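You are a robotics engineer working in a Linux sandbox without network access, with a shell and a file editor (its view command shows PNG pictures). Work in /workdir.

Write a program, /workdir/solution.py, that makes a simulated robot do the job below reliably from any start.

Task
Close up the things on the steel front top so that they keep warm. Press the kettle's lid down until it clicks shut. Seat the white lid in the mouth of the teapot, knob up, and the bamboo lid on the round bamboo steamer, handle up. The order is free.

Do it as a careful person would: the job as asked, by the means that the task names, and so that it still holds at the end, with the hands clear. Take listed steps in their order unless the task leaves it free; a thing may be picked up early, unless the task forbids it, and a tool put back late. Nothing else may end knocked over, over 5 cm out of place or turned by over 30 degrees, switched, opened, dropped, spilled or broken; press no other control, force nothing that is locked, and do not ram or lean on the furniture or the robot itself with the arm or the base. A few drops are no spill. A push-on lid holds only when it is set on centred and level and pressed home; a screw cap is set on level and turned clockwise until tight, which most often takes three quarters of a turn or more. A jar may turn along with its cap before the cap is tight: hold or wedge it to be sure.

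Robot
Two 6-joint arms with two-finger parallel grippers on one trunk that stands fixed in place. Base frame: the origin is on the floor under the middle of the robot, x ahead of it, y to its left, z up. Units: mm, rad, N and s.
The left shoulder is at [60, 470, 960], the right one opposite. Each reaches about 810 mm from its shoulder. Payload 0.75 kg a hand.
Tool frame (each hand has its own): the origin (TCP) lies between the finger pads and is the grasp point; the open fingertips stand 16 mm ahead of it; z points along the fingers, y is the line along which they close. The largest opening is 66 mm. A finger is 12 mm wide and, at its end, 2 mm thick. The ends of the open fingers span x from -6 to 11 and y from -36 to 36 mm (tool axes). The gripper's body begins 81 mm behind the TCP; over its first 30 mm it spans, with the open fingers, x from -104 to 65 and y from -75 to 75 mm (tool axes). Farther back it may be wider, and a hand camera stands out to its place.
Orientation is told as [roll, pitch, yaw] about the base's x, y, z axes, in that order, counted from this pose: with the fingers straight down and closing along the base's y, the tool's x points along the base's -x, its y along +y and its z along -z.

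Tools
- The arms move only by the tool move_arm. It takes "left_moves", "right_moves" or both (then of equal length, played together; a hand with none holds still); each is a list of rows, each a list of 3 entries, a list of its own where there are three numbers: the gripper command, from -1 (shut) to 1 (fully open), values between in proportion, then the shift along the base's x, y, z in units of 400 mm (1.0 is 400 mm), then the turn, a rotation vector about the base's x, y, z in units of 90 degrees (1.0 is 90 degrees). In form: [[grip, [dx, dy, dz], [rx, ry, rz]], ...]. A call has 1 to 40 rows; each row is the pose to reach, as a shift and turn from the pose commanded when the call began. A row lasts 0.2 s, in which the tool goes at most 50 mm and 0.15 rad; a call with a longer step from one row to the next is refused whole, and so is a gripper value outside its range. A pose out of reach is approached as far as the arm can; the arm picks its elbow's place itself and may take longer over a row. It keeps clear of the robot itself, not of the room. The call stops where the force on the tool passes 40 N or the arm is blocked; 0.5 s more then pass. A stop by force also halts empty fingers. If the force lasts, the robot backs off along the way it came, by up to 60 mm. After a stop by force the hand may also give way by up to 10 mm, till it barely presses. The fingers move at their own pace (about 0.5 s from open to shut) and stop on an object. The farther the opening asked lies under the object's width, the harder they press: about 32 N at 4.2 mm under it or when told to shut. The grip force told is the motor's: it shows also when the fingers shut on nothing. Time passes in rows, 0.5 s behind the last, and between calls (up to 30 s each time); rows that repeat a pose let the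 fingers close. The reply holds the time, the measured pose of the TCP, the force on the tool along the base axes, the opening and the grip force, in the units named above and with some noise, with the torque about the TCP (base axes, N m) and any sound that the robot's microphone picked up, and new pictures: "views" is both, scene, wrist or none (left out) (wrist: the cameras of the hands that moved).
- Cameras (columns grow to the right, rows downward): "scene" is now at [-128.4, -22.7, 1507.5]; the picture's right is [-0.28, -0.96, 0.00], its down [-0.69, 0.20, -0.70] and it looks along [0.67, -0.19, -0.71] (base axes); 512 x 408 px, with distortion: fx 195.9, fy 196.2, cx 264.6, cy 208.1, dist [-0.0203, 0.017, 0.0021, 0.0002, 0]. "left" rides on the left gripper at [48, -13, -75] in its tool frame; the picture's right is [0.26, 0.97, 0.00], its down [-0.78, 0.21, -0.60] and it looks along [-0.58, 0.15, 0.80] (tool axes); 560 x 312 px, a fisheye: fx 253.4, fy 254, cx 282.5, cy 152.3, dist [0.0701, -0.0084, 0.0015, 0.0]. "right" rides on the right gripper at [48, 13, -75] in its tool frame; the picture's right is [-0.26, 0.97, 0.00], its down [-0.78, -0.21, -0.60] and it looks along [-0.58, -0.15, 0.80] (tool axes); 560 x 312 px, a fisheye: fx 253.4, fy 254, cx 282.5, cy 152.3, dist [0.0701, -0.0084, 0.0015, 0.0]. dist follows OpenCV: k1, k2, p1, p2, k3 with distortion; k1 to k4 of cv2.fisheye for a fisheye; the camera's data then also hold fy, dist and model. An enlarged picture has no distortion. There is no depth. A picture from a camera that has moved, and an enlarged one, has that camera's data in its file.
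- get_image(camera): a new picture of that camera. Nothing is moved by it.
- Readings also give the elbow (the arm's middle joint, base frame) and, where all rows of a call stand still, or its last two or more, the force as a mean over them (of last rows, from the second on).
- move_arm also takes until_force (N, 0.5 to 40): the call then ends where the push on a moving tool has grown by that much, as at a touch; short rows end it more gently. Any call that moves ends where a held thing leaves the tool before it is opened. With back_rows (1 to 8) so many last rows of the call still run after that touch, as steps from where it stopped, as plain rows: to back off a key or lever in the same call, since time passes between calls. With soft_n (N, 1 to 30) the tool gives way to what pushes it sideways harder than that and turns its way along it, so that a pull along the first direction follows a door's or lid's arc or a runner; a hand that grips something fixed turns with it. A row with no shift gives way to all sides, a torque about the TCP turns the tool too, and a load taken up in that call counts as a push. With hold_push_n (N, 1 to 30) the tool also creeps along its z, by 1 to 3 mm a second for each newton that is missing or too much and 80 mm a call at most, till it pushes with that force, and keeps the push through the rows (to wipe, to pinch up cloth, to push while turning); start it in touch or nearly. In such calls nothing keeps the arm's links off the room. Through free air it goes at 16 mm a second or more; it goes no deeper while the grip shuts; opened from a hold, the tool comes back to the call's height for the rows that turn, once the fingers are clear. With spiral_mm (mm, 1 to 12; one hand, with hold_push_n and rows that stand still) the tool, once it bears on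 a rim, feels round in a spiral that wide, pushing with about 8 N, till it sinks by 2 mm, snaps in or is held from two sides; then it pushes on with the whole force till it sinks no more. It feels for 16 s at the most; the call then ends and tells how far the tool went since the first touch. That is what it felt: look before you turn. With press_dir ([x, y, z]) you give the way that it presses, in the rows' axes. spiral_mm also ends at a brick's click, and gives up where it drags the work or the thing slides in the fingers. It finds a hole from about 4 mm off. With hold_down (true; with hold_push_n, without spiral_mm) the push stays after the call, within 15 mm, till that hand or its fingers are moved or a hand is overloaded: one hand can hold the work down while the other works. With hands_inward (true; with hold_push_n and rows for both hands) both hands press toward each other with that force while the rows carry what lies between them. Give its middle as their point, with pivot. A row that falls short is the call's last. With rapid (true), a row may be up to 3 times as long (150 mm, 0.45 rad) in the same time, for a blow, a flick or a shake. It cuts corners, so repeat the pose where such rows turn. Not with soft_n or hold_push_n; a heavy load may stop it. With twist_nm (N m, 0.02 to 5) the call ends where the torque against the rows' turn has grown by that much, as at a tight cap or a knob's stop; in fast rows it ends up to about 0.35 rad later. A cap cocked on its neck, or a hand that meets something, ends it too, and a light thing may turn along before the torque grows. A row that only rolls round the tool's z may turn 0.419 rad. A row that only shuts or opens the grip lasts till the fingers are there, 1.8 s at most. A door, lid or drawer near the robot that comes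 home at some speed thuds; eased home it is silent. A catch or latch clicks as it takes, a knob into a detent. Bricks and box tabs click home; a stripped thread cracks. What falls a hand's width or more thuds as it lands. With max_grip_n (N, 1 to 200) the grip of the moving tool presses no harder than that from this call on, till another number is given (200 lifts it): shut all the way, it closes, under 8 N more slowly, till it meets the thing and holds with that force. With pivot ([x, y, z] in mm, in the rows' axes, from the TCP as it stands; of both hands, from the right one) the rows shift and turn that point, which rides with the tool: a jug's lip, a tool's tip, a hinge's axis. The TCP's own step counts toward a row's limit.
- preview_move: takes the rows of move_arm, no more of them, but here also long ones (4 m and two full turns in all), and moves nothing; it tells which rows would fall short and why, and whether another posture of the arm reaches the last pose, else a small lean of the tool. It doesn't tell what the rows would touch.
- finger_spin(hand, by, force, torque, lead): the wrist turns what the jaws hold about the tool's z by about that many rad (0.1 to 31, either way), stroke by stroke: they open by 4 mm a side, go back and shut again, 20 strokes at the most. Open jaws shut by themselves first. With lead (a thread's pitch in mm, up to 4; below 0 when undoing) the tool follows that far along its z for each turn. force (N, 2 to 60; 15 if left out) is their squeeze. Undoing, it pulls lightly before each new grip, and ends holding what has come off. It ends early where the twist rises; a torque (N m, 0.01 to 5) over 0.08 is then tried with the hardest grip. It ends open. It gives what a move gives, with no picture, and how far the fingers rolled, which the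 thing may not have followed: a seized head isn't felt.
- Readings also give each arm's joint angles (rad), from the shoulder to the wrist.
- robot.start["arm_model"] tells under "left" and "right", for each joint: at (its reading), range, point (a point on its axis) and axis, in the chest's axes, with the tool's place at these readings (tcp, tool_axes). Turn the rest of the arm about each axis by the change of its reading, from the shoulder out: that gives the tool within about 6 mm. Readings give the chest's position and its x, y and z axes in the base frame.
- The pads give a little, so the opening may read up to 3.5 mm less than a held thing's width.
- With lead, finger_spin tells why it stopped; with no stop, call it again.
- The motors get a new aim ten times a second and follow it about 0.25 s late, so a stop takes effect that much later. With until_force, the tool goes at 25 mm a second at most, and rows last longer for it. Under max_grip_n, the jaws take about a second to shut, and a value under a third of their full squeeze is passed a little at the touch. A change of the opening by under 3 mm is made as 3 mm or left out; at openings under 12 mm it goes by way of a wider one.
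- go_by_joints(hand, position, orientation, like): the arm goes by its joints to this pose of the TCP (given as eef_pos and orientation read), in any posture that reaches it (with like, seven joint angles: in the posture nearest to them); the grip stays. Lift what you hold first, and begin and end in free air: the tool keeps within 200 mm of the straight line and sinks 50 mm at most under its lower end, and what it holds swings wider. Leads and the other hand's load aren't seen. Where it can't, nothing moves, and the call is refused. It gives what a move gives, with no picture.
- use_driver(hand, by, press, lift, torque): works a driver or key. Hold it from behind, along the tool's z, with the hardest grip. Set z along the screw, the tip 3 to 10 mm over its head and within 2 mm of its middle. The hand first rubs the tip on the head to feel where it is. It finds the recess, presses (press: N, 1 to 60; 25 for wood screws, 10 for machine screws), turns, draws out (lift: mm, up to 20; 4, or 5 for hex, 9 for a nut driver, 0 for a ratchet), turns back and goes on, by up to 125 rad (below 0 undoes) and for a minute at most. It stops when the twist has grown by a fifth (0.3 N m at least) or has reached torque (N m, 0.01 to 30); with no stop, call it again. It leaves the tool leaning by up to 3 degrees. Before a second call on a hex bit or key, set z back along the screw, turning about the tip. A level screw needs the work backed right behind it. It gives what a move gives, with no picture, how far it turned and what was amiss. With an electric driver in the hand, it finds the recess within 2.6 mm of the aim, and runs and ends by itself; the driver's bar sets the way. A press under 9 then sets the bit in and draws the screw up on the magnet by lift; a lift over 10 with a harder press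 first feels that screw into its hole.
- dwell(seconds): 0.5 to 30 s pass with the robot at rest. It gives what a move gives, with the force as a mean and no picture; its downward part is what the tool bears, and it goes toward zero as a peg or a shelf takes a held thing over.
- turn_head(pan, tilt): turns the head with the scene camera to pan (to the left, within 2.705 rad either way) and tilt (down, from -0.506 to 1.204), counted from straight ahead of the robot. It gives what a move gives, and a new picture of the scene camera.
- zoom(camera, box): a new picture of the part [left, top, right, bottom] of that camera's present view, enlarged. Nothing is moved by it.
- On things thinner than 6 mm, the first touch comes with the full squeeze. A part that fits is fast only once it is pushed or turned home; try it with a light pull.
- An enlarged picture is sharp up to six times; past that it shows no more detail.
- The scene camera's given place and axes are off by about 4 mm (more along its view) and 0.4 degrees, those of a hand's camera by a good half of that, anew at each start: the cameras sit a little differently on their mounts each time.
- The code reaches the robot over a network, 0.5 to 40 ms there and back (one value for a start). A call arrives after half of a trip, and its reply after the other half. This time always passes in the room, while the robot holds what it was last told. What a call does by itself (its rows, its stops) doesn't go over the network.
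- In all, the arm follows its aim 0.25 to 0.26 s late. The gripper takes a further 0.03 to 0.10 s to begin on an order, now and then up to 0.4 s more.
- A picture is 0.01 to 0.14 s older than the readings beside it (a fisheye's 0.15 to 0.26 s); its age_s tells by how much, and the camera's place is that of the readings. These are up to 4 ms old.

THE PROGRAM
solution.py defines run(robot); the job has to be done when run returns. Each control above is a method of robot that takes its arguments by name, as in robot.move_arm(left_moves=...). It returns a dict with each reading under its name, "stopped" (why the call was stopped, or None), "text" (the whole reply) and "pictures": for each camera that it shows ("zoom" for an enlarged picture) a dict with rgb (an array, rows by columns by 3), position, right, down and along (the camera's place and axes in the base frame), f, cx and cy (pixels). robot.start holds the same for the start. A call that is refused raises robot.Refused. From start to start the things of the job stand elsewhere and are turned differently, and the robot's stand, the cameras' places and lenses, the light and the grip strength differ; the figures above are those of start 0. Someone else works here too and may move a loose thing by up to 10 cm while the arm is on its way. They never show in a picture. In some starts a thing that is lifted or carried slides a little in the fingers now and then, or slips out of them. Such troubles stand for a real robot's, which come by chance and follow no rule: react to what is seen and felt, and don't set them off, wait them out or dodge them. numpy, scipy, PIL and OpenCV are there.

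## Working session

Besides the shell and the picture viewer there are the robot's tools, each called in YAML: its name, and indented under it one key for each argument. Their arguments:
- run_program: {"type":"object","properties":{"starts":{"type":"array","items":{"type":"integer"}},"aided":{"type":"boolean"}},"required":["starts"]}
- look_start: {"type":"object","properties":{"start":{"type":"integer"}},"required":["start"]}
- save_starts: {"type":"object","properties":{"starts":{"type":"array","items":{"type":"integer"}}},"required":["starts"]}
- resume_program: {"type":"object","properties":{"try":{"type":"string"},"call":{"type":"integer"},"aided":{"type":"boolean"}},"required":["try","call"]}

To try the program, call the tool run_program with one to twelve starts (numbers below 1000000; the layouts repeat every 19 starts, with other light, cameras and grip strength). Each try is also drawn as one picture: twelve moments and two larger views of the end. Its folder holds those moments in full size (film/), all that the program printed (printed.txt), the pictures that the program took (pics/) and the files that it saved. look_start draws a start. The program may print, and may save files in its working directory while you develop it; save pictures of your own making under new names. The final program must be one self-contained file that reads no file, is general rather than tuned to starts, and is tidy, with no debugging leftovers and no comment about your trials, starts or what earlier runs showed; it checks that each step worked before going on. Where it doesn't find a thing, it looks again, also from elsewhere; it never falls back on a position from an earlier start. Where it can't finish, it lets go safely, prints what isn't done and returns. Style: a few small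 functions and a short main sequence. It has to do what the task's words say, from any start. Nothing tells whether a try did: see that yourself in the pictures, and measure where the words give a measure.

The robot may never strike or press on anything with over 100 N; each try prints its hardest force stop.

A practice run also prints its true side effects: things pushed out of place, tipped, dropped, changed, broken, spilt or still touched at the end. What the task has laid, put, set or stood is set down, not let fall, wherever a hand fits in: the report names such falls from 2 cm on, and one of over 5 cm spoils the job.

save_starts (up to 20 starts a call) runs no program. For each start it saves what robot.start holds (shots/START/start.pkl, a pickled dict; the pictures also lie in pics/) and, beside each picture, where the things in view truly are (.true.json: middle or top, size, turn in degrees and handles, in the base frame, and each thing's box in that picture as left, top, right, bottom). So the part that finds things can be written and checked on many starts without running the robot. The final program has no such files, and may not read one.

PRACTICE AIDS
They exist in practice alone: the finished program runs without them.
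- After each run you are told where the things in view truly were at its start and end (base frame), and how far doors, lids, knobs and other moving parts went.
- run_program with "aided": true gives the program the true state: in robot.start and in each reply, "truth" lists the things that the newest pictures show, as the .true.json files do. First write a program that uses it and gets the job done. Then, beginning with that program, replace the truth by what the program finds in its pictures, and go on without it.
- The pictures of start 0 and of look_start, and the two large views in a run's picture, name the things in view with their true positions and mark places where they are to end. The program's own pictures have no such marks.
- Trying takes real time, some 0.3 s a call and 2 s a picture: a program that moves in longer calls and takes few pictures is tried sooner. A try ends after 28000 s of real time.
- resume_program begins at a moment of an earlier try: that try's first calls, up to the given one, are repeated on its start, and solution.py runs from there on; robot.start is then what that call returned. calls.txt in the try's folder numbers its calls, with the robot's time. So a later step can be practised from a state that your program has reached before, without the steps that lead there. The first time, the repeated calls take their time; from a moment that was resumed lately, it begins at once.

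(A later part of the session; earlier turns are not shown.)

```bash
cd /workdir && ls && cat build.sh && cat p1.py && cat p2.py
```

```text
D1.pkl
a.txt
all.png
b.txt
br.sh
build.sh
core_m.py
core_v.py
dev.py
f1.py
f2.py
f3.py
f4.py
f5.py
g1.pkl
g1.py
g2.py
g3.py
g4.py
kin.py
kin2.py
kin3.py
kin4.py
lib.py
m.png
m1.py
m2.png
m2.py
mont.py
old
p1.py
p2.py
p3.py
p4.py
p5.py
pics
runs
sh.sh
shapes.py
shots
solution.py
start0
tab.py
tab2.py
v.py
vis.py
ws.py
#!/bin/bash
cd /workdir
if [ "$1" = final ]; then cat p1.py p2.py p3.py p4.py p5.py | grep -v '#DBG' > solution.py; else cat p1.py p2.py p3.py p4.py dev.py p5.py > solution.py; fi
python3 -c "import solution" && wc -l solution.py
"""Shut the kettle, then seat the lids of the teapot and the steamer."""
from dataclasses import dataclass

import cv2
import numpy as np
from scipy.spatial.transform import Rotation

TOP = 800.0                       # height of the steel top
UP, STILL = np.array([0.0, 0.0, 1.0]), np.zeros(3)
TOOL_DOWN = np.diag([-1.0, 1.0, -1.0])


# ---------------------------------------------------------------- geometry

def spin(vector):
    return Rotation.from_rotvec(vector).as_matrix()


def unit(vectors):
    return vectors / (np.linalg.norm(vectors, axis=-1, keepdims=True) + 1e-12)


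def swing(a, b):
    """The rotation vector that takes direction a to direction b."""
    axis = np.cross(a, b)
    return unit(axis) * np.arctan2(np.linalg.norm(axis), a @ b)


def aim(heading, tilt):
    """Tool axes for fingers that lean from straight down by tilt toward heading (degrees)."""
    return Rotation.from_euler('yz', [-tilt, heading], degrees=True).as_matrix() @ TOOL_DOWN


def bearing(vector):
    return np.degrees(np.arctan2(vector[1], vector[0]))


class Shape:
    """A round body given by its (radius, height) profile, with thin parts as wires."""

    def __init__(self, profile, creases=(), wires=()):
        self.profile, self.creases = np.array(profile, float), creases
        self.wires = [np.array(wire, float) for wire in wires]
        self.radius, self.height = self.profile.max(axis=0)
        section = np.vstack([self.profile, [-5, self.profile[-1, 1]], [-5, self.profile[0, 1]]])
        solid = cv2.fillPoly(np.zeros((1000, 500), np.uint8), [np.int32((section + 10) * 4 + .5)], 1)
        self.solid = cv2.erode(solid, np.ones((5, 5), np.uint8))

    def hides(self, points, eye):
        """Which points the body hides from the eye (all in the body's frame)."""
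        rays = points[:, None] + unit(eye - points)[:, None] * np.arange(2, 220, 2.0)[:, None]
        rows = np.clip((rays[..., 2] + 10) * 4 + .5, 0, 999).astype(int)
        cols = np.clip((np.hypot(rays[..., 0], rays[..., 1]) + 10) * 4 + .5, 0, 499).astype(int)
        return self.solid[rows, cols].any(axis=1)

    def rings(self, eye, gap):
        """Points and tangents of the round body's outline and creases."""
        steps = np.diff(self.profile, axis=0)
        normals = unit(steps[:, ::-1] * [1, -1])
        away, toward = np.hypot(*eye[:2]), np.arctan2(eye[1], eye[0])
        rows = []
        for i, ((r, z), (nr, nz)) in enumerate(zip(self.profile, normals)):
            if i and r:
                angles = np.arange(-np.pi, np.pi, gap / r)
                sight = np.stack([away * np.cos(angles) - r, np.full_like(angles, eye[2] - z)])
                before, after = normals[i - 1:i + 1] @ sight
                seen = (before * after < 0) | ((i in self.creases) & (before > 0))
                rows += [(r, z, a, 0, 0, 1) for a in angles[seen]]
            if nr > 0 and abs(cosine := (r - nz * (eye[2] - z) / nr) / away) < 1:
                count = int(np.linalg.norm(steps[i]) / gap + .7)
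                rows += [(*(self.profile[i] + steps[i] * (k + .5) / count), side * np.arccos(cosine), *steps[i], 0)
                         for k in range(count) for side in (1, -1)]
        r, z, angles, dr, dz, around = np.reshape(rows, (-1, 6)).T
        c, s = np.cos(angles + toward), np.sin(angles + toward)
        return np.stack([r * c, r * s, z], 1), np.stack([dr * c - around * s, dr * s + around * c, dz], 1)

    def strands(self, gap):
        """Points and tangents of the wires."""
        rows = [np.r_[a + (b - a) * (k + .5) / count, b - a] for wire in self.wires for a, b in zip(wire, wire[1:])
                for count in [int(np.linalg.norm(b - a) / gap + 1)] for k in range(count)]
        return np.hsplit(np.reshape(rows, (-1, 6)), 2)


class Thing:
    """A shape with the middle of its foot at place, turned by axes; match tells how well a picture bore it out."""

    def __init__(self, shape, place, axes=np.eye(3), match=0.0):
        self.shape, self.place, self.axes, self.match = shape, np.array(place, float), axes, match

    def at(self, x, y, z):
        return self.place + self.axes @ (x, y, z)

    def local(self, points):
        return (points - self.place) @ self.axes

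    def moved(self, shift, turn=(0, 0, 0)):
        return Thing(self.shape, self.place + shift, spin(turn) @ self.axes)

    def outline(self, eye, gap, body=True, wires=False, behind=()):
        """The visible outline as points and tangents in the base frame."""
        parts = [self.shape.rings(self.local(eye), gap)] * body + [self.shape.strands(gap)] * wires
        points, tangents = (np.vstack(part) @ self.axes.T for part in zip(*parts))
        points += self.place
        for other in (self, *behind):
            seen = ~other.shape.hides(other.local(points), other.local(eye))
            points, tangents = points[seen], tangents[seen]
        return points, unit(tangents)


STRAP = [(-21, 38), (-16, 49), (-13, 51), (13, 51), (16, 49), (21, 38)]
WHITE_LID = Shape([(0, 0), (37.1, 0), (37.1, 7.5), (42, 7.5), (43, 8.5), (42.7, 10.2), (27.6, 17.8), (15, 21.3), (6.8, 23.2), (5, 26.3), (5.2, 29), (9.3, 33), (9.4, 36), (8.2, 38.8), (6.5, 40), (0, 40)])
TEAPOT = Shape([(0, 0), (42.8, 0), (47.5, 5.5), (59.5, 25.2), (68.5, 46), (70, 68.8), (64.8, 90.2), (58.9, 104.4), (43, 115), (42, 118.2), (40.2, 119), (38.5, 117.5), (39.5, 111.8), (60, 70), (0, 10)], creases=[11])
BAMBOO_LID = Shape([(0, 0), (90, 0), (90, 9), (100, 9), (100, 30), (96.3, 31.8), (60, 36), (0, 39)], wires=[[(x, y, z) for x, z in STRAP] for y in (-4, 4)])
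STEAMER = Shape([(0, 0), (99, 0), (100, 1), (100, 11.2), (97.6, 12.8), (97.6, 58.5), (100, 59.1), (100, 69.8), (98.5, 71), (92.4, 71), (92, 20), (0, 20)], creases=[2, 3, 4, 7, 9])
FINGERS = Shape([(0, 0), (0, 0)], wires=[[(-18.9, 37.8 * k, -40), (0, 32.6 * k, 15), (10.4, 32.7 * k, 15), (17, 49 * k, -20)] for k in (1, -1)])
KETTLE = Shape([(0, 0), (78, 0), (78, 14), (76, 15), (76, 50), (73, 100), (67, 150), (60, 194), (60, 198), (56, 198), (56, 150), (0, 150)], creases=[3],
               wires=[[(0, -60, 190), (0, -94, 193), (0, -112, 186), (0, -122, 171), (0, -133, 74), (0, -122, 50), (0, -78, 28)],
                      [(0, -66, 169), (0, -90, 171), (0, -102, 164), (0, -111, 77), (0, -107, 66), (0, -76, 51)]])
```

```bash
cd /workdir && cat p3.py && cat p4.py
```

```text
# ---------------------------------------------------------------- seeing

class View:
    """A picture with its camera's pose."""

    def __init__(self, picture, offset=0.0):
        self.picture, self.cache = picture, {}
        self.eye = np.array(picture['position'], float) - offset
        self.axes = np.array([picture['right'], picture['down'], picture['along']], float).T
        self.size = np.array(picture['rgb'].shape[1::-1])

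    def project(self, points):
        p = self.picture
        fisheye = p.get('model') == 'fisheye'
        x, y, z = np.moveaxis((points - self.eye) @ self.axes, -1, 0)
        r = np.hypot(x, y) + 1e-9
        bent = np.arctan2(r, z) if fisheye else r / np.maximum(z, 1e-3)
        k1, k2, k3 = p.get('dist', np.zeros(3))[:3]
        bent = bent * (1 + k1 * bent ** 2 + k2 * bent ** 4 + k3 * bent ** 6 * fisheye) / r
        return np.stack([p['cx'] + p['f'] * x * bent, p['cy'] + p.get('fy', p['f']) * y * bent], -1)

    def scale(self, place):
        """Pixels per millimetre at a place."""
        return self.picture['f'] / np.linalg.norm(place - self.eye)

    def box(self, place, half):
        """The part of the picture that reaches half (mm) round a place."""
        middle, size = np.clip(self.project(place), 0, self.size), half * self.scale(place)
        return [int(v) for v in np.r_[np.maximum(middle - size, 0), np.minimum(middle + size, self.size)]]

    def trace(self, points, tangents):
        """Pixels and unit normals of an outline, and which of them lie in the picture."""
        pixels = self.project(points)
        normals = unit(self.project(points + .1 * tangents) - pixels)[..., ::-1] * [-1, 1]
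        return pixels, normals, np.all((pixels > 2) & (pixels < self.size - 3), axis=-1)

    def slopes(self, pixels, normals, blur):
        """The colour slope across and along an outline, in units of the picture's grain."""
        if blur not in self.cache:
            image = cv2.GaussianBlur(np.sqrt(self.picture['rgb'] + np.float32(10)), (0, 0), blur)
            gx, gy = cv2.Sobel(image, -1, 1, 0), cv2.Sobel(image, -1, 0, 1)
            grain = np.median(np.sqrt((gx ** 2 + gy ** 2).sum(-1))) + .1 / blur
            self.cache[blur] = gx / grain, gy / grain
        gx, gy = (cv2.remap(g, np.float32(pixels), None, cv2.INTER_LINEAR) for g in self.cache[blur])
        nx, ny = np.float32(normals[..., :1]), np.float32(normals[..., 1:])
        return np.linalg.norm(gx * nx + gy * ny, axis=-1), np.linalg.norm(gx * ny - gy * nx, axis=-1)

    def support(self, thing, shifts, blur, **parts):
        """How well edges bear out a thing's outline at each shift."""
        points, tangents = thing.outline(self.eye, max(thing.shape.radius / 15, 2) if parts.get('body', True) else 2, **parts)
        pixels, normals, inside = self.trace(points + shifts[:, None], tangents)
        if not len(points):
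            return np.zeros(len(shifts))
        across, along = self.slopes(pixels, normals, blur)
        votes = np.tanh(np.maximum(across - 2 * along, 0) / 3) * inside
        return votes.sum(-1) / np.sqrt(np.maximum(inside.sum(-1), .6 * len(points)))

    def edges(self, pixels, normals, reach):
        """Offset and weight of the likeliest edge near each outline pixel."""
        offsets = np.arange(-reach, reach + .1, .5)
        probes = pixels[:, None] + normals[:, None] * offsets[:, None]
        across, along = self.slopes(probes, normals[:, None], 1.2 if reach < 5 else 2.0)
        left, mid, right = across[:, :-2], across[:, 1:-1], across[:, 2:]
        strength = np.maximum(mid - 2 * along[:, 1:-1], 0) * ((mid > left) & (mid >= right))
        best = np.arange(len(pixels)), np.argmax(np.sqrt(strength) * np.exp(-(offsets[1:-1] / reach) ** 2), axis=1)
        shift = np.clip((left - right)[best] / np.minimum((left - 2 * mid + right)[best], -1e-6), -1, 1) / 4
        return offsets[1:-1][best[1]] + shift, np.tanh(strength[best] / 2.5)


def fit(view, guess, slack, state=np.zeros(5), **parts):
    """Pull a thing's outline onto the picture's edges; slack is the spread of x, y, z (mm) and tilt (degrees)."""
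    prior = 4 / spread(slack) ** 2
    thing, gap = guess.moved(state[:3], (*state[3:], 0)), max(3 / view.scale(guess.place), 1)
    for reach in (8, 8, 6, 5, 4, 3, 2.5, 2, 2):
        points, tangents = thing.outline(view.eye, gap, **parts)
        pixels, normals, inside = view.trace(points, tangents)
        if inside.sum() < 20:
            return guess.moved(0)
        points, pixels, normals = points[inside], pixels[inside], normals[inside]
        offsets, weights = view.edges(pixels, normals, reach)
        pull = np.stack([((view.project(points + .01 * e) - pixels) * normals).sum(1) * 100 for e in np.eye(3)], 1)
        jacobian = np.hstack([pull, np.cross(points - thing.place, pull)[:, :2]])
        step = np.zeros(5)
        for _ in range(5):
            weighted = jacobian.T * weights / (1 + ((offsets - jacobian @ step) * 4 / reach) ** 2)
            step = np.linalg.solve(weighted @ jacobian + np.diag(prior), weighted @ offsets - prior * state)
        state = state + step
        thing = guess.moved(state[:3], (*state[3:], 0))
        thing.match = (weights * (abs(offsets - jacobian @ step) < 1.2)).sum() / max(len(points), .6 * len(inside))
    return thing


def spread(slack):
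    return np.r_[slack[:3], np.radians([slack[3], slack[3]])]


def grid(half, step):
    line = np.arange(-half, half + step / 2, step)
    return np.array([(x, y, 0) for x in line for y in line])


def peaks(places, scores, apart, count):
    """The indices of the best scores at places that lie apart."""
    chosen = []
    for _ in range(count):
        chosen.append(np.argmax(scores))
        scores = np.where(np.linalg.norm(places - places[chosen[-1]], axis=1) > apart, scores, -1)
    return chosen


def best(things):
    return max(things, key=lambda thing: thing.match)


def seek(view, guess, half, slack, draws=1, **parts):
    """Fit a thing that shows within half (mm) of where the guess would, trying so many distances and tilts."""
    step, ray, starts = half / 14, unit(view.eye - guess.place), []
    shifts = grid(half, step) @ spin(swing(UP, ray)).T
    for i, draw in enumerate(np.random.default_rng(0).normal(size=(draws, 5)) * spread(slack) * .7):
        depth, tilt = ray * (ray @ draw[:3]) * (i > 0), draw[3:] * (i > 0)
        blur = 2.0 if step * view.scale(guess.place) < 3.5 else 3.5
        scores = view.support(guess.moved(depth, (*tilt, 0)), shifts, blur, **parts)
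        starts += [(scores[k], *(shifts[k] + depth), *tilt) for k in peaks(shifts, scores, 2.5 * step, 3)]
    found = best(fit(view, guess, slack, np.array(start[1:]), **parts) for start in sorted(starts)[-6:])
    SHOW(view, guess, found, parts)  #DBG
    return found


def turned(view, thing):
    """The thing, turned about its own axis so that its wires fit the picture."""
    turns = [thing.moved(0, thing.axes[:, 2] * angle) for angle in np.radians(np.arange(0, 360, 4))]
    scores = [view.support(turn, grid(3, 1.5), 1.2, body=False, wires=True).max() for turn in turns]
    found = turns[np.argmax(scores)]
    found.match = thing.match
    NOTE('turned', round(bearing(found.axes[:, 0])), np.round(max(scores), 2), np.round(np.median(scores), 2))  #DBG
    return found


# ---------------------------------------------------------------- the robot

class Arm:
    """One arm with its hand camera."""

    PLAY = np.array([12, 65, 0, 45, 15, 25, 15]) / 1000     # a little over each joint's dead band (rad)

    def __init__(self, robot, side):
        self.robot, self.side, self.sign = robot, side, 1 if side == 'left' else -1
        self.shoulder = np.array([60, 470 * self.sign, 960])
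        self.reading, self.opening, self.clicked = robot.start, 66, False
        self.wide = View(robot.start['pictures'][side])
        fingers = seek(self.wide, Thing(FINGERS, self.place, self.axes), 7, (5, 5, 5, .05), wires=True)
        self.mount = (fingers.place - self.place) @ self.axes * (fingers.match > .5)    # the camera's error of place

    def read(self, name):
        return np.array(self.reading[f'{self.side}_{name}'])

    @property
    def place(self):
        return self.read('eef_pos')

    @property
    def axes(self):
        return Rotation.from_euler('xyz', self.read('orientation')).as_matrix() @ TOOL_DOWN

    def takeup(self):
        """The upward shift and turn of the tool that carries every joint back across its dead band."""
        model, now, poses = self.robot.start['arm_model'][self.side], self.read('joint angles'), []
        roll = np.copysign(1, now[4])
        for angles in (now, now - self.PLAY * [1, 1, 1, 1, roll, -1, -roll]):
            turn, origin = np.eye(3), np.zeros(3)
            for angle, at, point, axis in zip(angles, model['at'], model['point'], model['axis']):
                joint = spin(np.array(axis) * (angle - at))
                turn, origin = turn @ joint, origin + turn @ (point - joint @ point)
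            poses.append((origin + turn @ model['tcp'], turn))
        return np.r_[poses[1][0] - poses[0][0], Rotation.from_matrix(poses[1][1] @ poses[0][1].T).as_rotvec()]

    def move(self, stops, paces, **options):
        """Go through shifts and turns from the present command and come to rest. True if nothing stopped it."""
        rows = []
        for a, b, pace in zip([np.zeros(6), *stops], stops, paces):
            count = max(np.linalg.norm((b - a)[:3]) / pace, np.linalg.norm((b - a)[3:]) / .11, 1)
            rows += list(np.linspace(a, b, min(int(np.ceil(count)), 26) + 1)[1:])
        moves = [[self.opening / 33 - 1, (row[:3] / 400).tolist(), (row[3:] / (np.pi / 2)).tolist()]
                 for row in rows + rows[-1:] * 3]
        self.reading = self.robot.move_arm(**{f'{self.side}_moves': moves[:40]}, **options)
        self.clicked |= 'click' in self.reading['text']
        return not self.reading['stopped']

    def step(self, shift, pace, **options):
        return self.move([np.r_[shift, STILL]], [pace], **options)

    def hop(self, shift, turn=STILL, pace=30):
        """Shift and turn the tool, arriving from above, so that the joints always end at one side of their play."""
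        takeup, move = self.takeup(), np.r_[shift, turn]
        return self.move([takeup, takeup + move, move], [22, pace, 16])

    def go(self, place, axes, within=25, pace=30):
        """Bring the tool to a pose. True if nothing stopped it."""
        for _ in range(3):
            if not self.hop(place - self.place, Rotation.from_matrix(axes @ self.axes.T).as_rotvec(), pace):
                return False
            if np.linalg.norm(place - self.place) < within:
                break
        return True

    def grip(self, opening):
        self.opening = opening
        self.step(STILL, 1)

    def park(self):
        """Rise clear of the things and wait at the side, out of the head's view."""
        if self.place[2] < 1080:
            self.go(np.r_[min(self.place[0], 420), self.place[1], 1110], self.axes, 40)
        if np.linalg.norm((place := np.array([290, 520 * self.sign, 1150])) - self.place) > 40:
            self.go(place, aim(0, 10), 40)

    def view(self):
        self.wide = View(self.robot.get_image(camera=self.side)['pictures'][self.side], self.axes @ self.mount)
        return self.wide

    def zoom(self, place, half):
        box = self.wide.box(place, half)
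        return View(self.robot.zoom(camera=self.side, box=box)['pictures']['zoom'], self.axes @ self.mount)


class Head:
    """The scene camera."""

    STANDING = (25, 25, 1, .3)

    def __init__(self, robot):
        self.robot, self.wide = robot, View(robot.start['pictures']['scene'])

    def inspect(self, guess, slack=STANDING):
        """Fit a thing in an enlarged picture of where it is thought to be."""
        shape = guess.shape
        box = self.wide.box(guess.at(0, 0, shape.height / 2), max(shape.radius, shape.height * .8) * 1.3 + 45)
        view = View(self.robot.zoom(camera='scene', box=box)['pictures']['zoom'])
        thing = seek(view, guess, 15, slack)
        return turned(view, thing) if shape.wires else thing

    def spots(self, shape):
        """The likeliest places of a shape on the top."""
        tiles = [np.array([x, y, TOP]) for x in (370, 590) for y in range(-550, 551, 220)]
        shifts = grid(110, 5)
        scores = [self.wide.support(Thing(shape, tile), shifts, .8) for tile in tiles]
        places = np.vstack([tile + shifts for tile in tiles])
        return places[peaks(places, np.hstack(scores), 50, 3)]

    def find(self, shape, least):
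        """Find a shape that stands on the top, looking again with the head turned if need be."""
        for pan in (-.1, .25, -.45):
            self.wide = View(self.robot.turn_head(pan=pan, tilt=.8)['pictures']['scene'])
            thing = best(self.inspect(Thing(shape, spot)) for spot in self.spots(shape))
            if thing.match > least:
                return thing
        return None
```

```bash
cd /workdir && cat p5.py && cat dev.py && cat lib.py && cat g4.py && cat sh.sh br.sh v.py ws.py
```

```text
# ---------------------------------------------------------------- the job

PINCH = np.array([3.5, 0, 7])     # the middle of the fingers' gripping faces, in tool axes
FINGERTIP = np.array([5, 0, 15])
HINGE = np.array([0, -62, 199])   # of the kettle's lid, in the kettle's frame


@dataclass
class Cover:
    """A lid with its vessel; heights count from the foot of each."""
    name: str
    lid: Shape
    vessel: Shape
    handle: float                 # height of the knob or strap
    width: float                  # what the grip reads on it
    seat: float                   # height of the seated lid's foot in the vessel
    push: float                   # force that presses the lid home
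    standoff: float               # distance of the watching hand


TEAPOT_COVER = Cover('teapot', WHITE_LID, TEAPOT, 36, 18, 110.5, 15, 290)
STEAMER_COVER = Cover('steamer', BAMBOO_LID, STEAMER, 50, 7.5, 63.5, 0, 390)


def shut_kettle(head, arm):
    """Push the lid over along its arc with shut fingers and press it down beside its knob."""
    kettle = head.find(KETTLE, .25)
    if kettle is None:
        return False
    near = -np.sign(kettle.axes[0, 0])
    axes = aim(bearing(-near * kettle.axes[:, 0]), 35)
    arc = [kettle.at(*(HINGE + [30 * near, 80 * np.cos(angle), 80 * np.sin(angle)])) - axes @ FINGERTIP
           for angle in np.radians([115, 80, 50, 25])]
    arm.opening = 0
    if not (arm.go(arc[0] + [-60, 0, 80], axes) and arm.go(arc[0], axes, 6, 20)):
        return False
    if np.linalg.norm(head.inspect(kettle).place - kettle.place) > 12:
        return False
    if arm.move([np.r_[place - arc[0], STILL] for place in arc[1:]], [12, 12, 12]):
        arm.step(-55 * UP, 4, until_force=14)
    arm.hop([-30, 0, 80])
    return arm.clicked


def holds(arm, cover):
    return abs(arm.read('grip_width') - cover.width) < 4


def pick(arm, cover, lid, axes):
    """Close in on the lid's handle by the hand's own camera and grip it."""
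    def station(back, up):
        return lid.at(0, 0, cover.handle + up) - axes @ PINCH - back * unit(axes[:, 2] * [1, 1, 0])

    arm.opening = 66
    arm.go(station(65, 190), axes)
    for back, up, half in ((65, 55, 30), (15, 25, 12), (0, 12, 6), (0, 12, 6), (0, 12, 6)):
        if not arm.go(station(back, up), axes, 10 if back else 3, 20):
            return False
        lid = seek(arm.view(), lid, half, (10, 10, 10, 3) if back else (5, 5, 5, 2), wires=True)
        if lid.match < .35:
            return False
        arm.opening, miss = 45, station(0, 0) - arm.place
        NOTE('miss', miss)  #DBG
        if not back and np.hypot(*miss[:2]) < 2.5:
            break
    arm.step((miss[2] + 1) * UP, 4)
    NOTE('miss', station(0, 0) - arm.place)  #DBG
    arm.grip(0)
    return holds(arm, cover)


def lookout(arm, cover, vessel, extra=0):
    """The hand's pose that shows a vessel's rim clear of the fingers."""
    rim = vessel.at(0, 0, vessel.shape.height)
    axes = aim(bearing(rim - arm.shoulder), 43)
    camera = rim - axes @ unit(np.array([-.34, .13 * arm.sign, .93])) * (cover.standoff + extra)
    return camera + axes @ (-48, 13 * arm.sign, 75), axes


def sight(watcher, cover, lid, vessel, half=8):
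    """Fit the lid and the vessel in one enlarged picture; also gives the lid's offset from its seat."""
    view = watcher.zoom(vessel.at(0, 0, vessel.shape.height), vessel.shape.radius * .7 + 60)
    vessel = seek(view, vessel, 5, (3, 3, .3, .15) if half <= 8 else (5, 5, 5, 2), behind=[lid])
    lid = seek(view, lid, half, (half, half, half, 3), behind=[vessel])
    off = vessel.local(lid.place) - cover.seat * UP
    NOTE('off', off, 'lean', np.degrees(swing(lid.axes[:, 2], vessel.axes[:, 2])), TRUE(cover))  #DBG
    return lid, vessel, off


def seat(arm, watcher, cover, vessel, axes):
    depth = vessel.shape.height - cover.seat
    above = vessel.at(0, 0, vessel.shape.height + cover.handle + 35) - axes @ PINCH
    if not (arm.go(np.r_[arm.place[:2], above[2]], arm.axes, 20, 15) and arm.go(above, axes, 15, 15)):
        return False
    watcher.go(*lookout(watcher, cover, vessel))
    lid = Thing(cover.lid, arm.place + axes @ PINCH - cover.handle * UP)
    seen = seek(watcher.view(), vessel, 40, (15, 15, 15, 4))
    if seen.match < .35:
        return False
    lid, vessel, off = sight(watcher, cover, lid.moved(seen.place - vessel.place), seen, 25)
    for _ in range(3):
        for _ in range(6):
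            if min(lid.match, vessel.match) < .3:
                return False
            turn = swing(lid.axes[:, 2], vessel.axes[:, 2])
            if np.hypot(*off[:2]) < 1.3 and 3 < off[2] - depth < 14 and np.linalg.norm(turn) < .04:
                break
            turn = turn * (np.linalg.norm(turn) > .025)
            before, sweep = arm.place, np.cross(turn, cover.handle * UP)
            if not arm.hop(vessel.axes @ ((depth + 9) * UP - off) + sweep, turn, 8):
                return False
            lid, vessel, off = sight(watcher, cover, lid.moved(arm.place - before - sweep, turn), vessel)
        before = arm.place
        if not arm.step(-(off[2] + 4) * UP, 3):
            return False
        lid, vessel, off = sight(watcher, cover, lid.moved(arm.place - before), vessel)
        if off[2] < 2.2 and lid.match > .4:
            break
    else:
        return False
    if cover.push:
        arm.move([np.zeros(6)] * 5, [1] * 5, hold_push_n=cover.push, press_dir=[0, 0, -1])
    arm.grip(40)
    arm.hop(25 * UP - 25 * axes[:, 2], pace=10)
    lid, vessel, off = sight(watcher, cover, lid, vessel)
    return off[2] < 2.2 and lid.match > .4


def put_back(arm, place, axes):
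    """Set a held lid down where it was taken from."""
    arm.go(np.r_[place[:2], max(arm.place[2] + 15, place[2] + 40)], axes, 8, 15)
    arm.go(place + 12 * UP, axes, 3, 15)
    arm.step(place - arm.place - 2 * UP, 3)
    arm.grip(45)


def put_on(head, arm, watcher, cover):
    vessel = head.find(cover.vessel, .4)
    lid = head.find(cover.lid, .6)
    if vessel is None or lid is None:
        return False
    if cover.lid.wires:
        heading, tilt = (bearing(lid.axes[:, 0]) + 55) % 180 - 55, 20
        axes = aim(bearing(vessel.place - arm.shoulder), tilt)
    else:
        heading, hover = -15, vessel.at(0, 0, vessel.shape.height + 70) - arm.shoulder
        tilt = next((t for t in range(30, 55) if np.linalg.norm(hover - 200 * aim(heading, t)[:, 2]) < 555), 55)
        axes = aim(heading, tilt)
    watcher.opening = 66
    if not pick(arm, cover, lid, aim(heading, tilt)):
        arm.grip(45)
        return False
    taken = arm.place, arm.axes
    done = seat(arm, watcher, cover, vessel, axes)
    watcher.park()
    if holds(arm, cover):
        put_back(arm, *taken)
    return done


def run(robot):
    robot = Logged(robot)  #DBG
    head, left, right = Head(robot), Arm(robot, 'left'), Arm(robot, 'right')
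    left.park()
    right.park()
    for name, job in (('kettle', lambda: shut_kettle(head, left)),
                      ('teapot', lambda: put_on(head, left, right, TEAPOT_COVER)),
                      ('steamer', lambda: put_on(head, right, left, STEAMER_COVER))):
        for _ in range(3):
            done = job()
            NOTE('RESULT', name, done)  #DBG
            print(name, done)  #DBG
            left.park()
            right.park()
            if done:
                break
import pickle, json, time
np.set_printoptions(precision=1,suppress=True,linewidth=160)
DBG=None
NAMES={WHITE_LID:'teapot lid',TEAPOT:'teapot',BAMBOO_LID:'steamer lid',STEAMER:'bamboo steamer',KETTLE:'kettle',None:'kettle lid',FINGERS:'fingers'}
def NOTE(*a):
    if DBG: DBG.f.write('   # '+' '.join(str(x) for x in a)+'\n'); DBG.f.flush()
def desc(t): return f"{t.place} lean {t.axes[:2,2]*57.3} m{t.match:.2f}"
def SHOW(view,guess,found,parts):
    if not DBG: return
    n=view.picture.get('n',0); name=NAMES.get(found.shape,'?')
    NOTE(f'c{n:03d}',name,desc(found),'off guess',found.place-guess.place)
    DBG.fits.append((n,name,view.eye,guess.place,guess.axes,found.place,found.axes,found.match,{k:([(NAMES[t.shape],t.place,t.axes) for t in v] if k=='behind' else v) for k,v in parts.items()}))
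    pickle.dump(DBG.fits,open('fits.pkl','wb'))
def TRUE(cover):
    if not DBG or NAMES[cover.lid] not in DBG.truth or NAMES[cover.vessel] not in DBG.truth: return ''
    a,b=DBG.truth[NAMES[cover.lid]],DBG.truth[NAMES[cover.vessel]]
    return f"TRUE {np.array(a['centre'])-b['centre']-([0,-4,70] if cover.lid is WHITE_LID else [0,0,53])} tilt {a['tilt']}"
class Logged:
    def __init__(s,robot):
        global DBG
        s.r=robot; s.start=robot.start; s.Refused=robot.Refused; s.n=0; s.log=[]; s.fits=[]; s.truth={t['name']:t for t in robot.start.get('truth',[])}; s.f=open('moves.txt','w'); s.lf=open('log.pkl','wb'); DBG=s
    def __getattr__(s,name):
        def call(**k):
            r=getattr(s.r,name)(**k); s.n+=1; line=f'{s.n} {name[:4]} '
            for t in r.get('truth',[]) or []:
                o=s.truth.get(t['name'],{}); s.truth[t['name']]=t
                if t['name'] in NAMES.values() and (o.get('centre'),o.get('tilt'))!=(t['centre'],t.get('tilt')): line+=f"[{t['name']} {[int(c) for c in t['centre']]}/{t.get('tilt',t.get('now'))}] "
            pickle.dump((s.n,name,k,{a:b for a,b in r.items() if a!='pictures'}),s.lf); s.lf.flush()
            for c,p in (r.get('pictures') or {}).items():
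                p['n']=s.n; cv2.imwrite(f'c{s.n:03d}.png',p['rgb'][:,:,::-1],[cv2.IMWRITE_PNG_COMPRESSION,1]); json.dump({a:(np.array(b).tolist()) for a,b in p.items() if a!='rgb'},open(f'c{s.n:03d}.json','w'))
            extra=[l[:110] for l in r['text'].split('\n') if not l.startswith(('left_','right_','time_s','chest','head','left joints','right joints','stops so far'))]
            for h in ('left','right'):
                if h+'_moves' in k:
                    row=k[h+'_moves'][-1]
                    line+=f"{h[0].upper()} n{len(k[h+'_moves'])} d{np.array(row[1])*400} -> {np.array(r[h+'_eef_pos'])} {np.degrees(r[h+'_orientation']).round().astype(int)} F{np.array(r[h+'_contact_force']).round().astype(int)} w{r[h+'_grip_width']} "
            line+=' '.join(f'{a}={b}' if a!='camera' else b for a,b in k.items() if not a.endswith('moves') and a!='box')+f" {extra if (name=='move_arm' and extra) else [e for e in extra if 'heard' in e] or ''}"
            s.f.write(' '.join(line.split())+'\n'); s.f.flush()
            return r
        return call


import json,pickle,sys,cv2,numpy as np
[exec(open(f'/workdir/{f}.py').read(),globals()) for f in ('p1','p2','p3','p4','dev','p5')]
np.set_printoptions(precision=1,suppress=True,linewidth=170)
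def pic(f):
    p=json.load(open(f[:-4]+'.json')); p['rgb']=cv2.imread(f)[:,:,::-1].copy(); return p
def V(f): return View(pic(f))
def bright(im):
    g=np.percentile(im,98); return (255*np.clip(im/g,0,1)**0.7).astype(np.uint8)
def canvas(v): return bright(v.picture['rgb'][:,:,::-1].copy())
def draw(im,v,t,col=(0,255,0),**parts):
    P,_=t.outline(v.eye,max(4/v.scale(t.place),1),**parts)
    for p in v.project(P): 
        if abs(p).max()<5000: cv2.circle(im,(int(p[0]*16),int(p[1]*16)),12,col,-1,cv2.LINE_AA,4)
    return im
def LOG(run):
    f=open(f'/workdir/runs/{run}/log.pkl','rb'); out={}
    while True:
        try: x=pickle.load(f)
        except EOFError: return out
        for n,name,k,r in (x if isinstance(x,list) else [x]): out[n]=(name,k,r)
def tool(log,n,side):
    while side+'_eef_pos' not in log[n][2]: n-=1
    r=log[n][2]; return np.array(r[side+'_eef_pos']),Rotation.from_euler('xyz',r[side+'_orientation']).as_matrix()@TOOL_DOWN
def truth(log,n,name):
    while True:
        for t in log[n][2].get('truth') or []:
            if t['name']==name: return t
        n-=1
def tile(ims,cols,out='/workdir/m.png'):
    W=max(i.shape[1] for i in ims); rows=[]
    for r in range(0,len(ims),cols):
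        H=max(i.shape[0] for i in ims[r:r+cols]); M=np.zeros((H,W*cols,3),np.uint8)
        for k,i in enumerate(ims[r:r+cols]): M[:i.shape[0],k*W:k*W+i.shape[1]]=i
        rows.append(M)
    cv2.imwrite(out,np.vstack(rows))
SH={v:k for k,v in NAMES.items()}
def FITS(run): return pickle.load(open(f'/workdir/runs/{run}/fits.pkl','rb'))
def RV(run,n):
    v=V(f'/workdir/runs/{run}/c{n:03d}.png')
    for f in FITS(run):
        if f[0]==n: v.eye=f[2]
    return v
def show(run,n,dots=True):
    v=RV(run,n); im=canvas(v)
    for f in FITS(run):
        if f[0]==n and dots:
            parts={k:([Thing(SH[a],b,c) for a,b,c in x] if k=='behind' else x) for k,x in f[8].items()}
            draw(im,v,Thing(SH[f[1]],f[5],f[6]),(0,255,0) if 'lid' in f[1] else (0,0,255),**parts)
    cv2.putText(im,f'{run} {n}',(3,12),0,.45,(0,255,255),1); return im
from lib import *
import os,glob
from multiprocessing import Pool
def sessions(run):
    L=LOG(run); F=FITS(run); out=[]; last=None
    for f in F:
        if f[1] in('teapot','bamboo steamer') and L[f[0]][0]=='zoom' and L[f[0]][1]['camera']!='scene':
            n=f[0]; lids=[g for g in F if g[0]==n and 'lid' in g[1]]
            if not lids: continue
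            v=RV(run,n); lid=Thing(SH[lids[-1][1]],lids[-1][5],lids[-1][6]); g=Thing(SH[f[1]],f[5],f[6])
            if last and last[0]==f[1] and n-last[1]<6: ves=seek(v,last[2],5,(3,3,2,.3),behind=[lid])
            else: ves=seek(v,g,15,(15,15,15,3),24,behind=[lid])
            lid=seek(v,lid,6,(6,6,6,3),1 if lids[-1][7]>.6 else 12,behind=[ves]); last=f[1],n,ves
            a,b=truth(L,n,lids[-1][1]),truth(L,n,f[1])
            T=np.array(a['centre'])-b['centre']-([0,-4,-59.5] if f[1]=='teapot' else [0,0,-35.5])
            out.append(dict(run=run,n=n,vname=f[1],lname=lids[-1][1],ves=(ves.place,ves.axes,ves.match),lid=(lid.place,lid.axes,lid.match),T=T,tilt=a['tilt']))
    return out
def report(D,each=False):
    import itertools
    for name in ('teapot','bamboo steamer'):
        E=[]
        for run,ds in itertools.groupby([d for d in D if d['vname']==name],lambda d:d['run']):
            es=[]
            for d in ds:
                ves=Thing(SH[name],*d['ves']); lid=Thing(SH[d['lname']],*d['lid']); v=RV(run,d['n']) if 'eye' not in d else None
                d['eye']=d['eye'] if v is None else v.eye
                e=ves.local(lid.at(0,0,lid.shape.height/2))-d['T']; u=unit((ves.place-d['eye'])*[1,1,0])
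                es.append([e@u,e@np.cross(UP,u),e[2],np.degrees(np.linalg.norm(swing(lid.axes[:,2],ves.axes[:,2])))-d['tilt'],ves.match*100,lid.match*100])
                if each: print('    ',d['n'],np.array(es[-1]),d['T'])
            es=np.array(es); E.append(np.median(es,0)); print(name,run,len(es),'med',np.median(es,0),'sd',es.std(0)[:4],'min',es.min(0)[4:])
        print('ALL',np.mean(E,0).round(2).tolist(),np.std(E,0).round(2).tolist())
if __name__=='__main__':
    runs=sys.argv[2:]
    with Pool(2) as p: D=sum(p.map(sessions,runs,1),[])
    report(D); pickle.dump(D,open(sys.argv[1],'wb'))
#!/bin/bash
# sh.sh run from to : lines of calls from..to
awk -v a=$2 -v b=$3 '/^[0-9]/{n=$1} n>=a && n<=b' runs/$1/moves.txt | grep -v ' zoom scene$' | cut -c1-${4:-210}
#!/bin/bash
# brief: only offs, results, stops, truth moves of vessels
grep -E "# off|RESULT|stopped|# miss" runs/$1/moves.txt | cut -c1-${2:-150}
from lib import *
# v.py cols run:n ...
ims=[]
for a in sys.argv[2:]:
    run,ns=a.split(':')
    for n in ns.split(','): ims.append(show(run,abs(int(n)),int(n)>0))
tile(ims,int(sys.argv[1]))
from lib import *
# list watcher pictures
for run in sys.argv[1:]:
    L=LOG(run); out=[]
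    for f in FITS(run):
        if f[1] in('teapot','bamboo steamer') and L[f[0]][1].get('camera')!='scene': out.append(f"{f[0]}{'w' if L[f[0]][0]=='get_image' else ''}{f[1][0]}")
    print(run,' '.join(out))
```

```bash
cd /workdir && ls runs | tail -20 && python3 ws.py 012_start0 012_start3 012_start8 012_start10 2>&1 | head; ls runs/012_start4 | grep -v '^c[0-9]'
```

```text
002_start1
003_start3
004_start3
005_start2
006_start3
007_start3
008_start1
008_start3
009_start2
010_start2
011_start10
011_start3
011_start4
011_start8
012_start0
012_start10
012_start3
012_start4
012_start6
012_start8
012_start0 35wt 36t 38t 40t 44t 71wb 72b 74b 76b 78b 80b 82b 84b 86b 88b 90b 92b 124wb 125b 127b 129b 131b 133b 135b 137b 139b 141b 143b 145b 147b 149b 151b 153b 155b 157b 186wb 187b 189b 191b 193b 195b 197b 200b
012_start3 50wt 51t 53t 55t 59t 84wb 85b 87b 89b 92b
012_start8 34wt 35t 37t 39t 41t 43t 45t 47t 49t 53t 81wb 82b 84b 86b 88b 90b 92b 94b 96b 98b 101b
012_start10 49wt 50t 52t 85wt 86t 88t 119wb 120b 122b 124b 126b 128b 130b 132b 134b 136b 138b 140b 142b 144b 173wb 174b 176b 178b 180b 182b 184b 186b 215wb 216b 218b 220b 222b 225b
calls.txt
film
film.png
fits.pkl
log.pkl
moves.txt
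pics
printed.txt
solution.py
```

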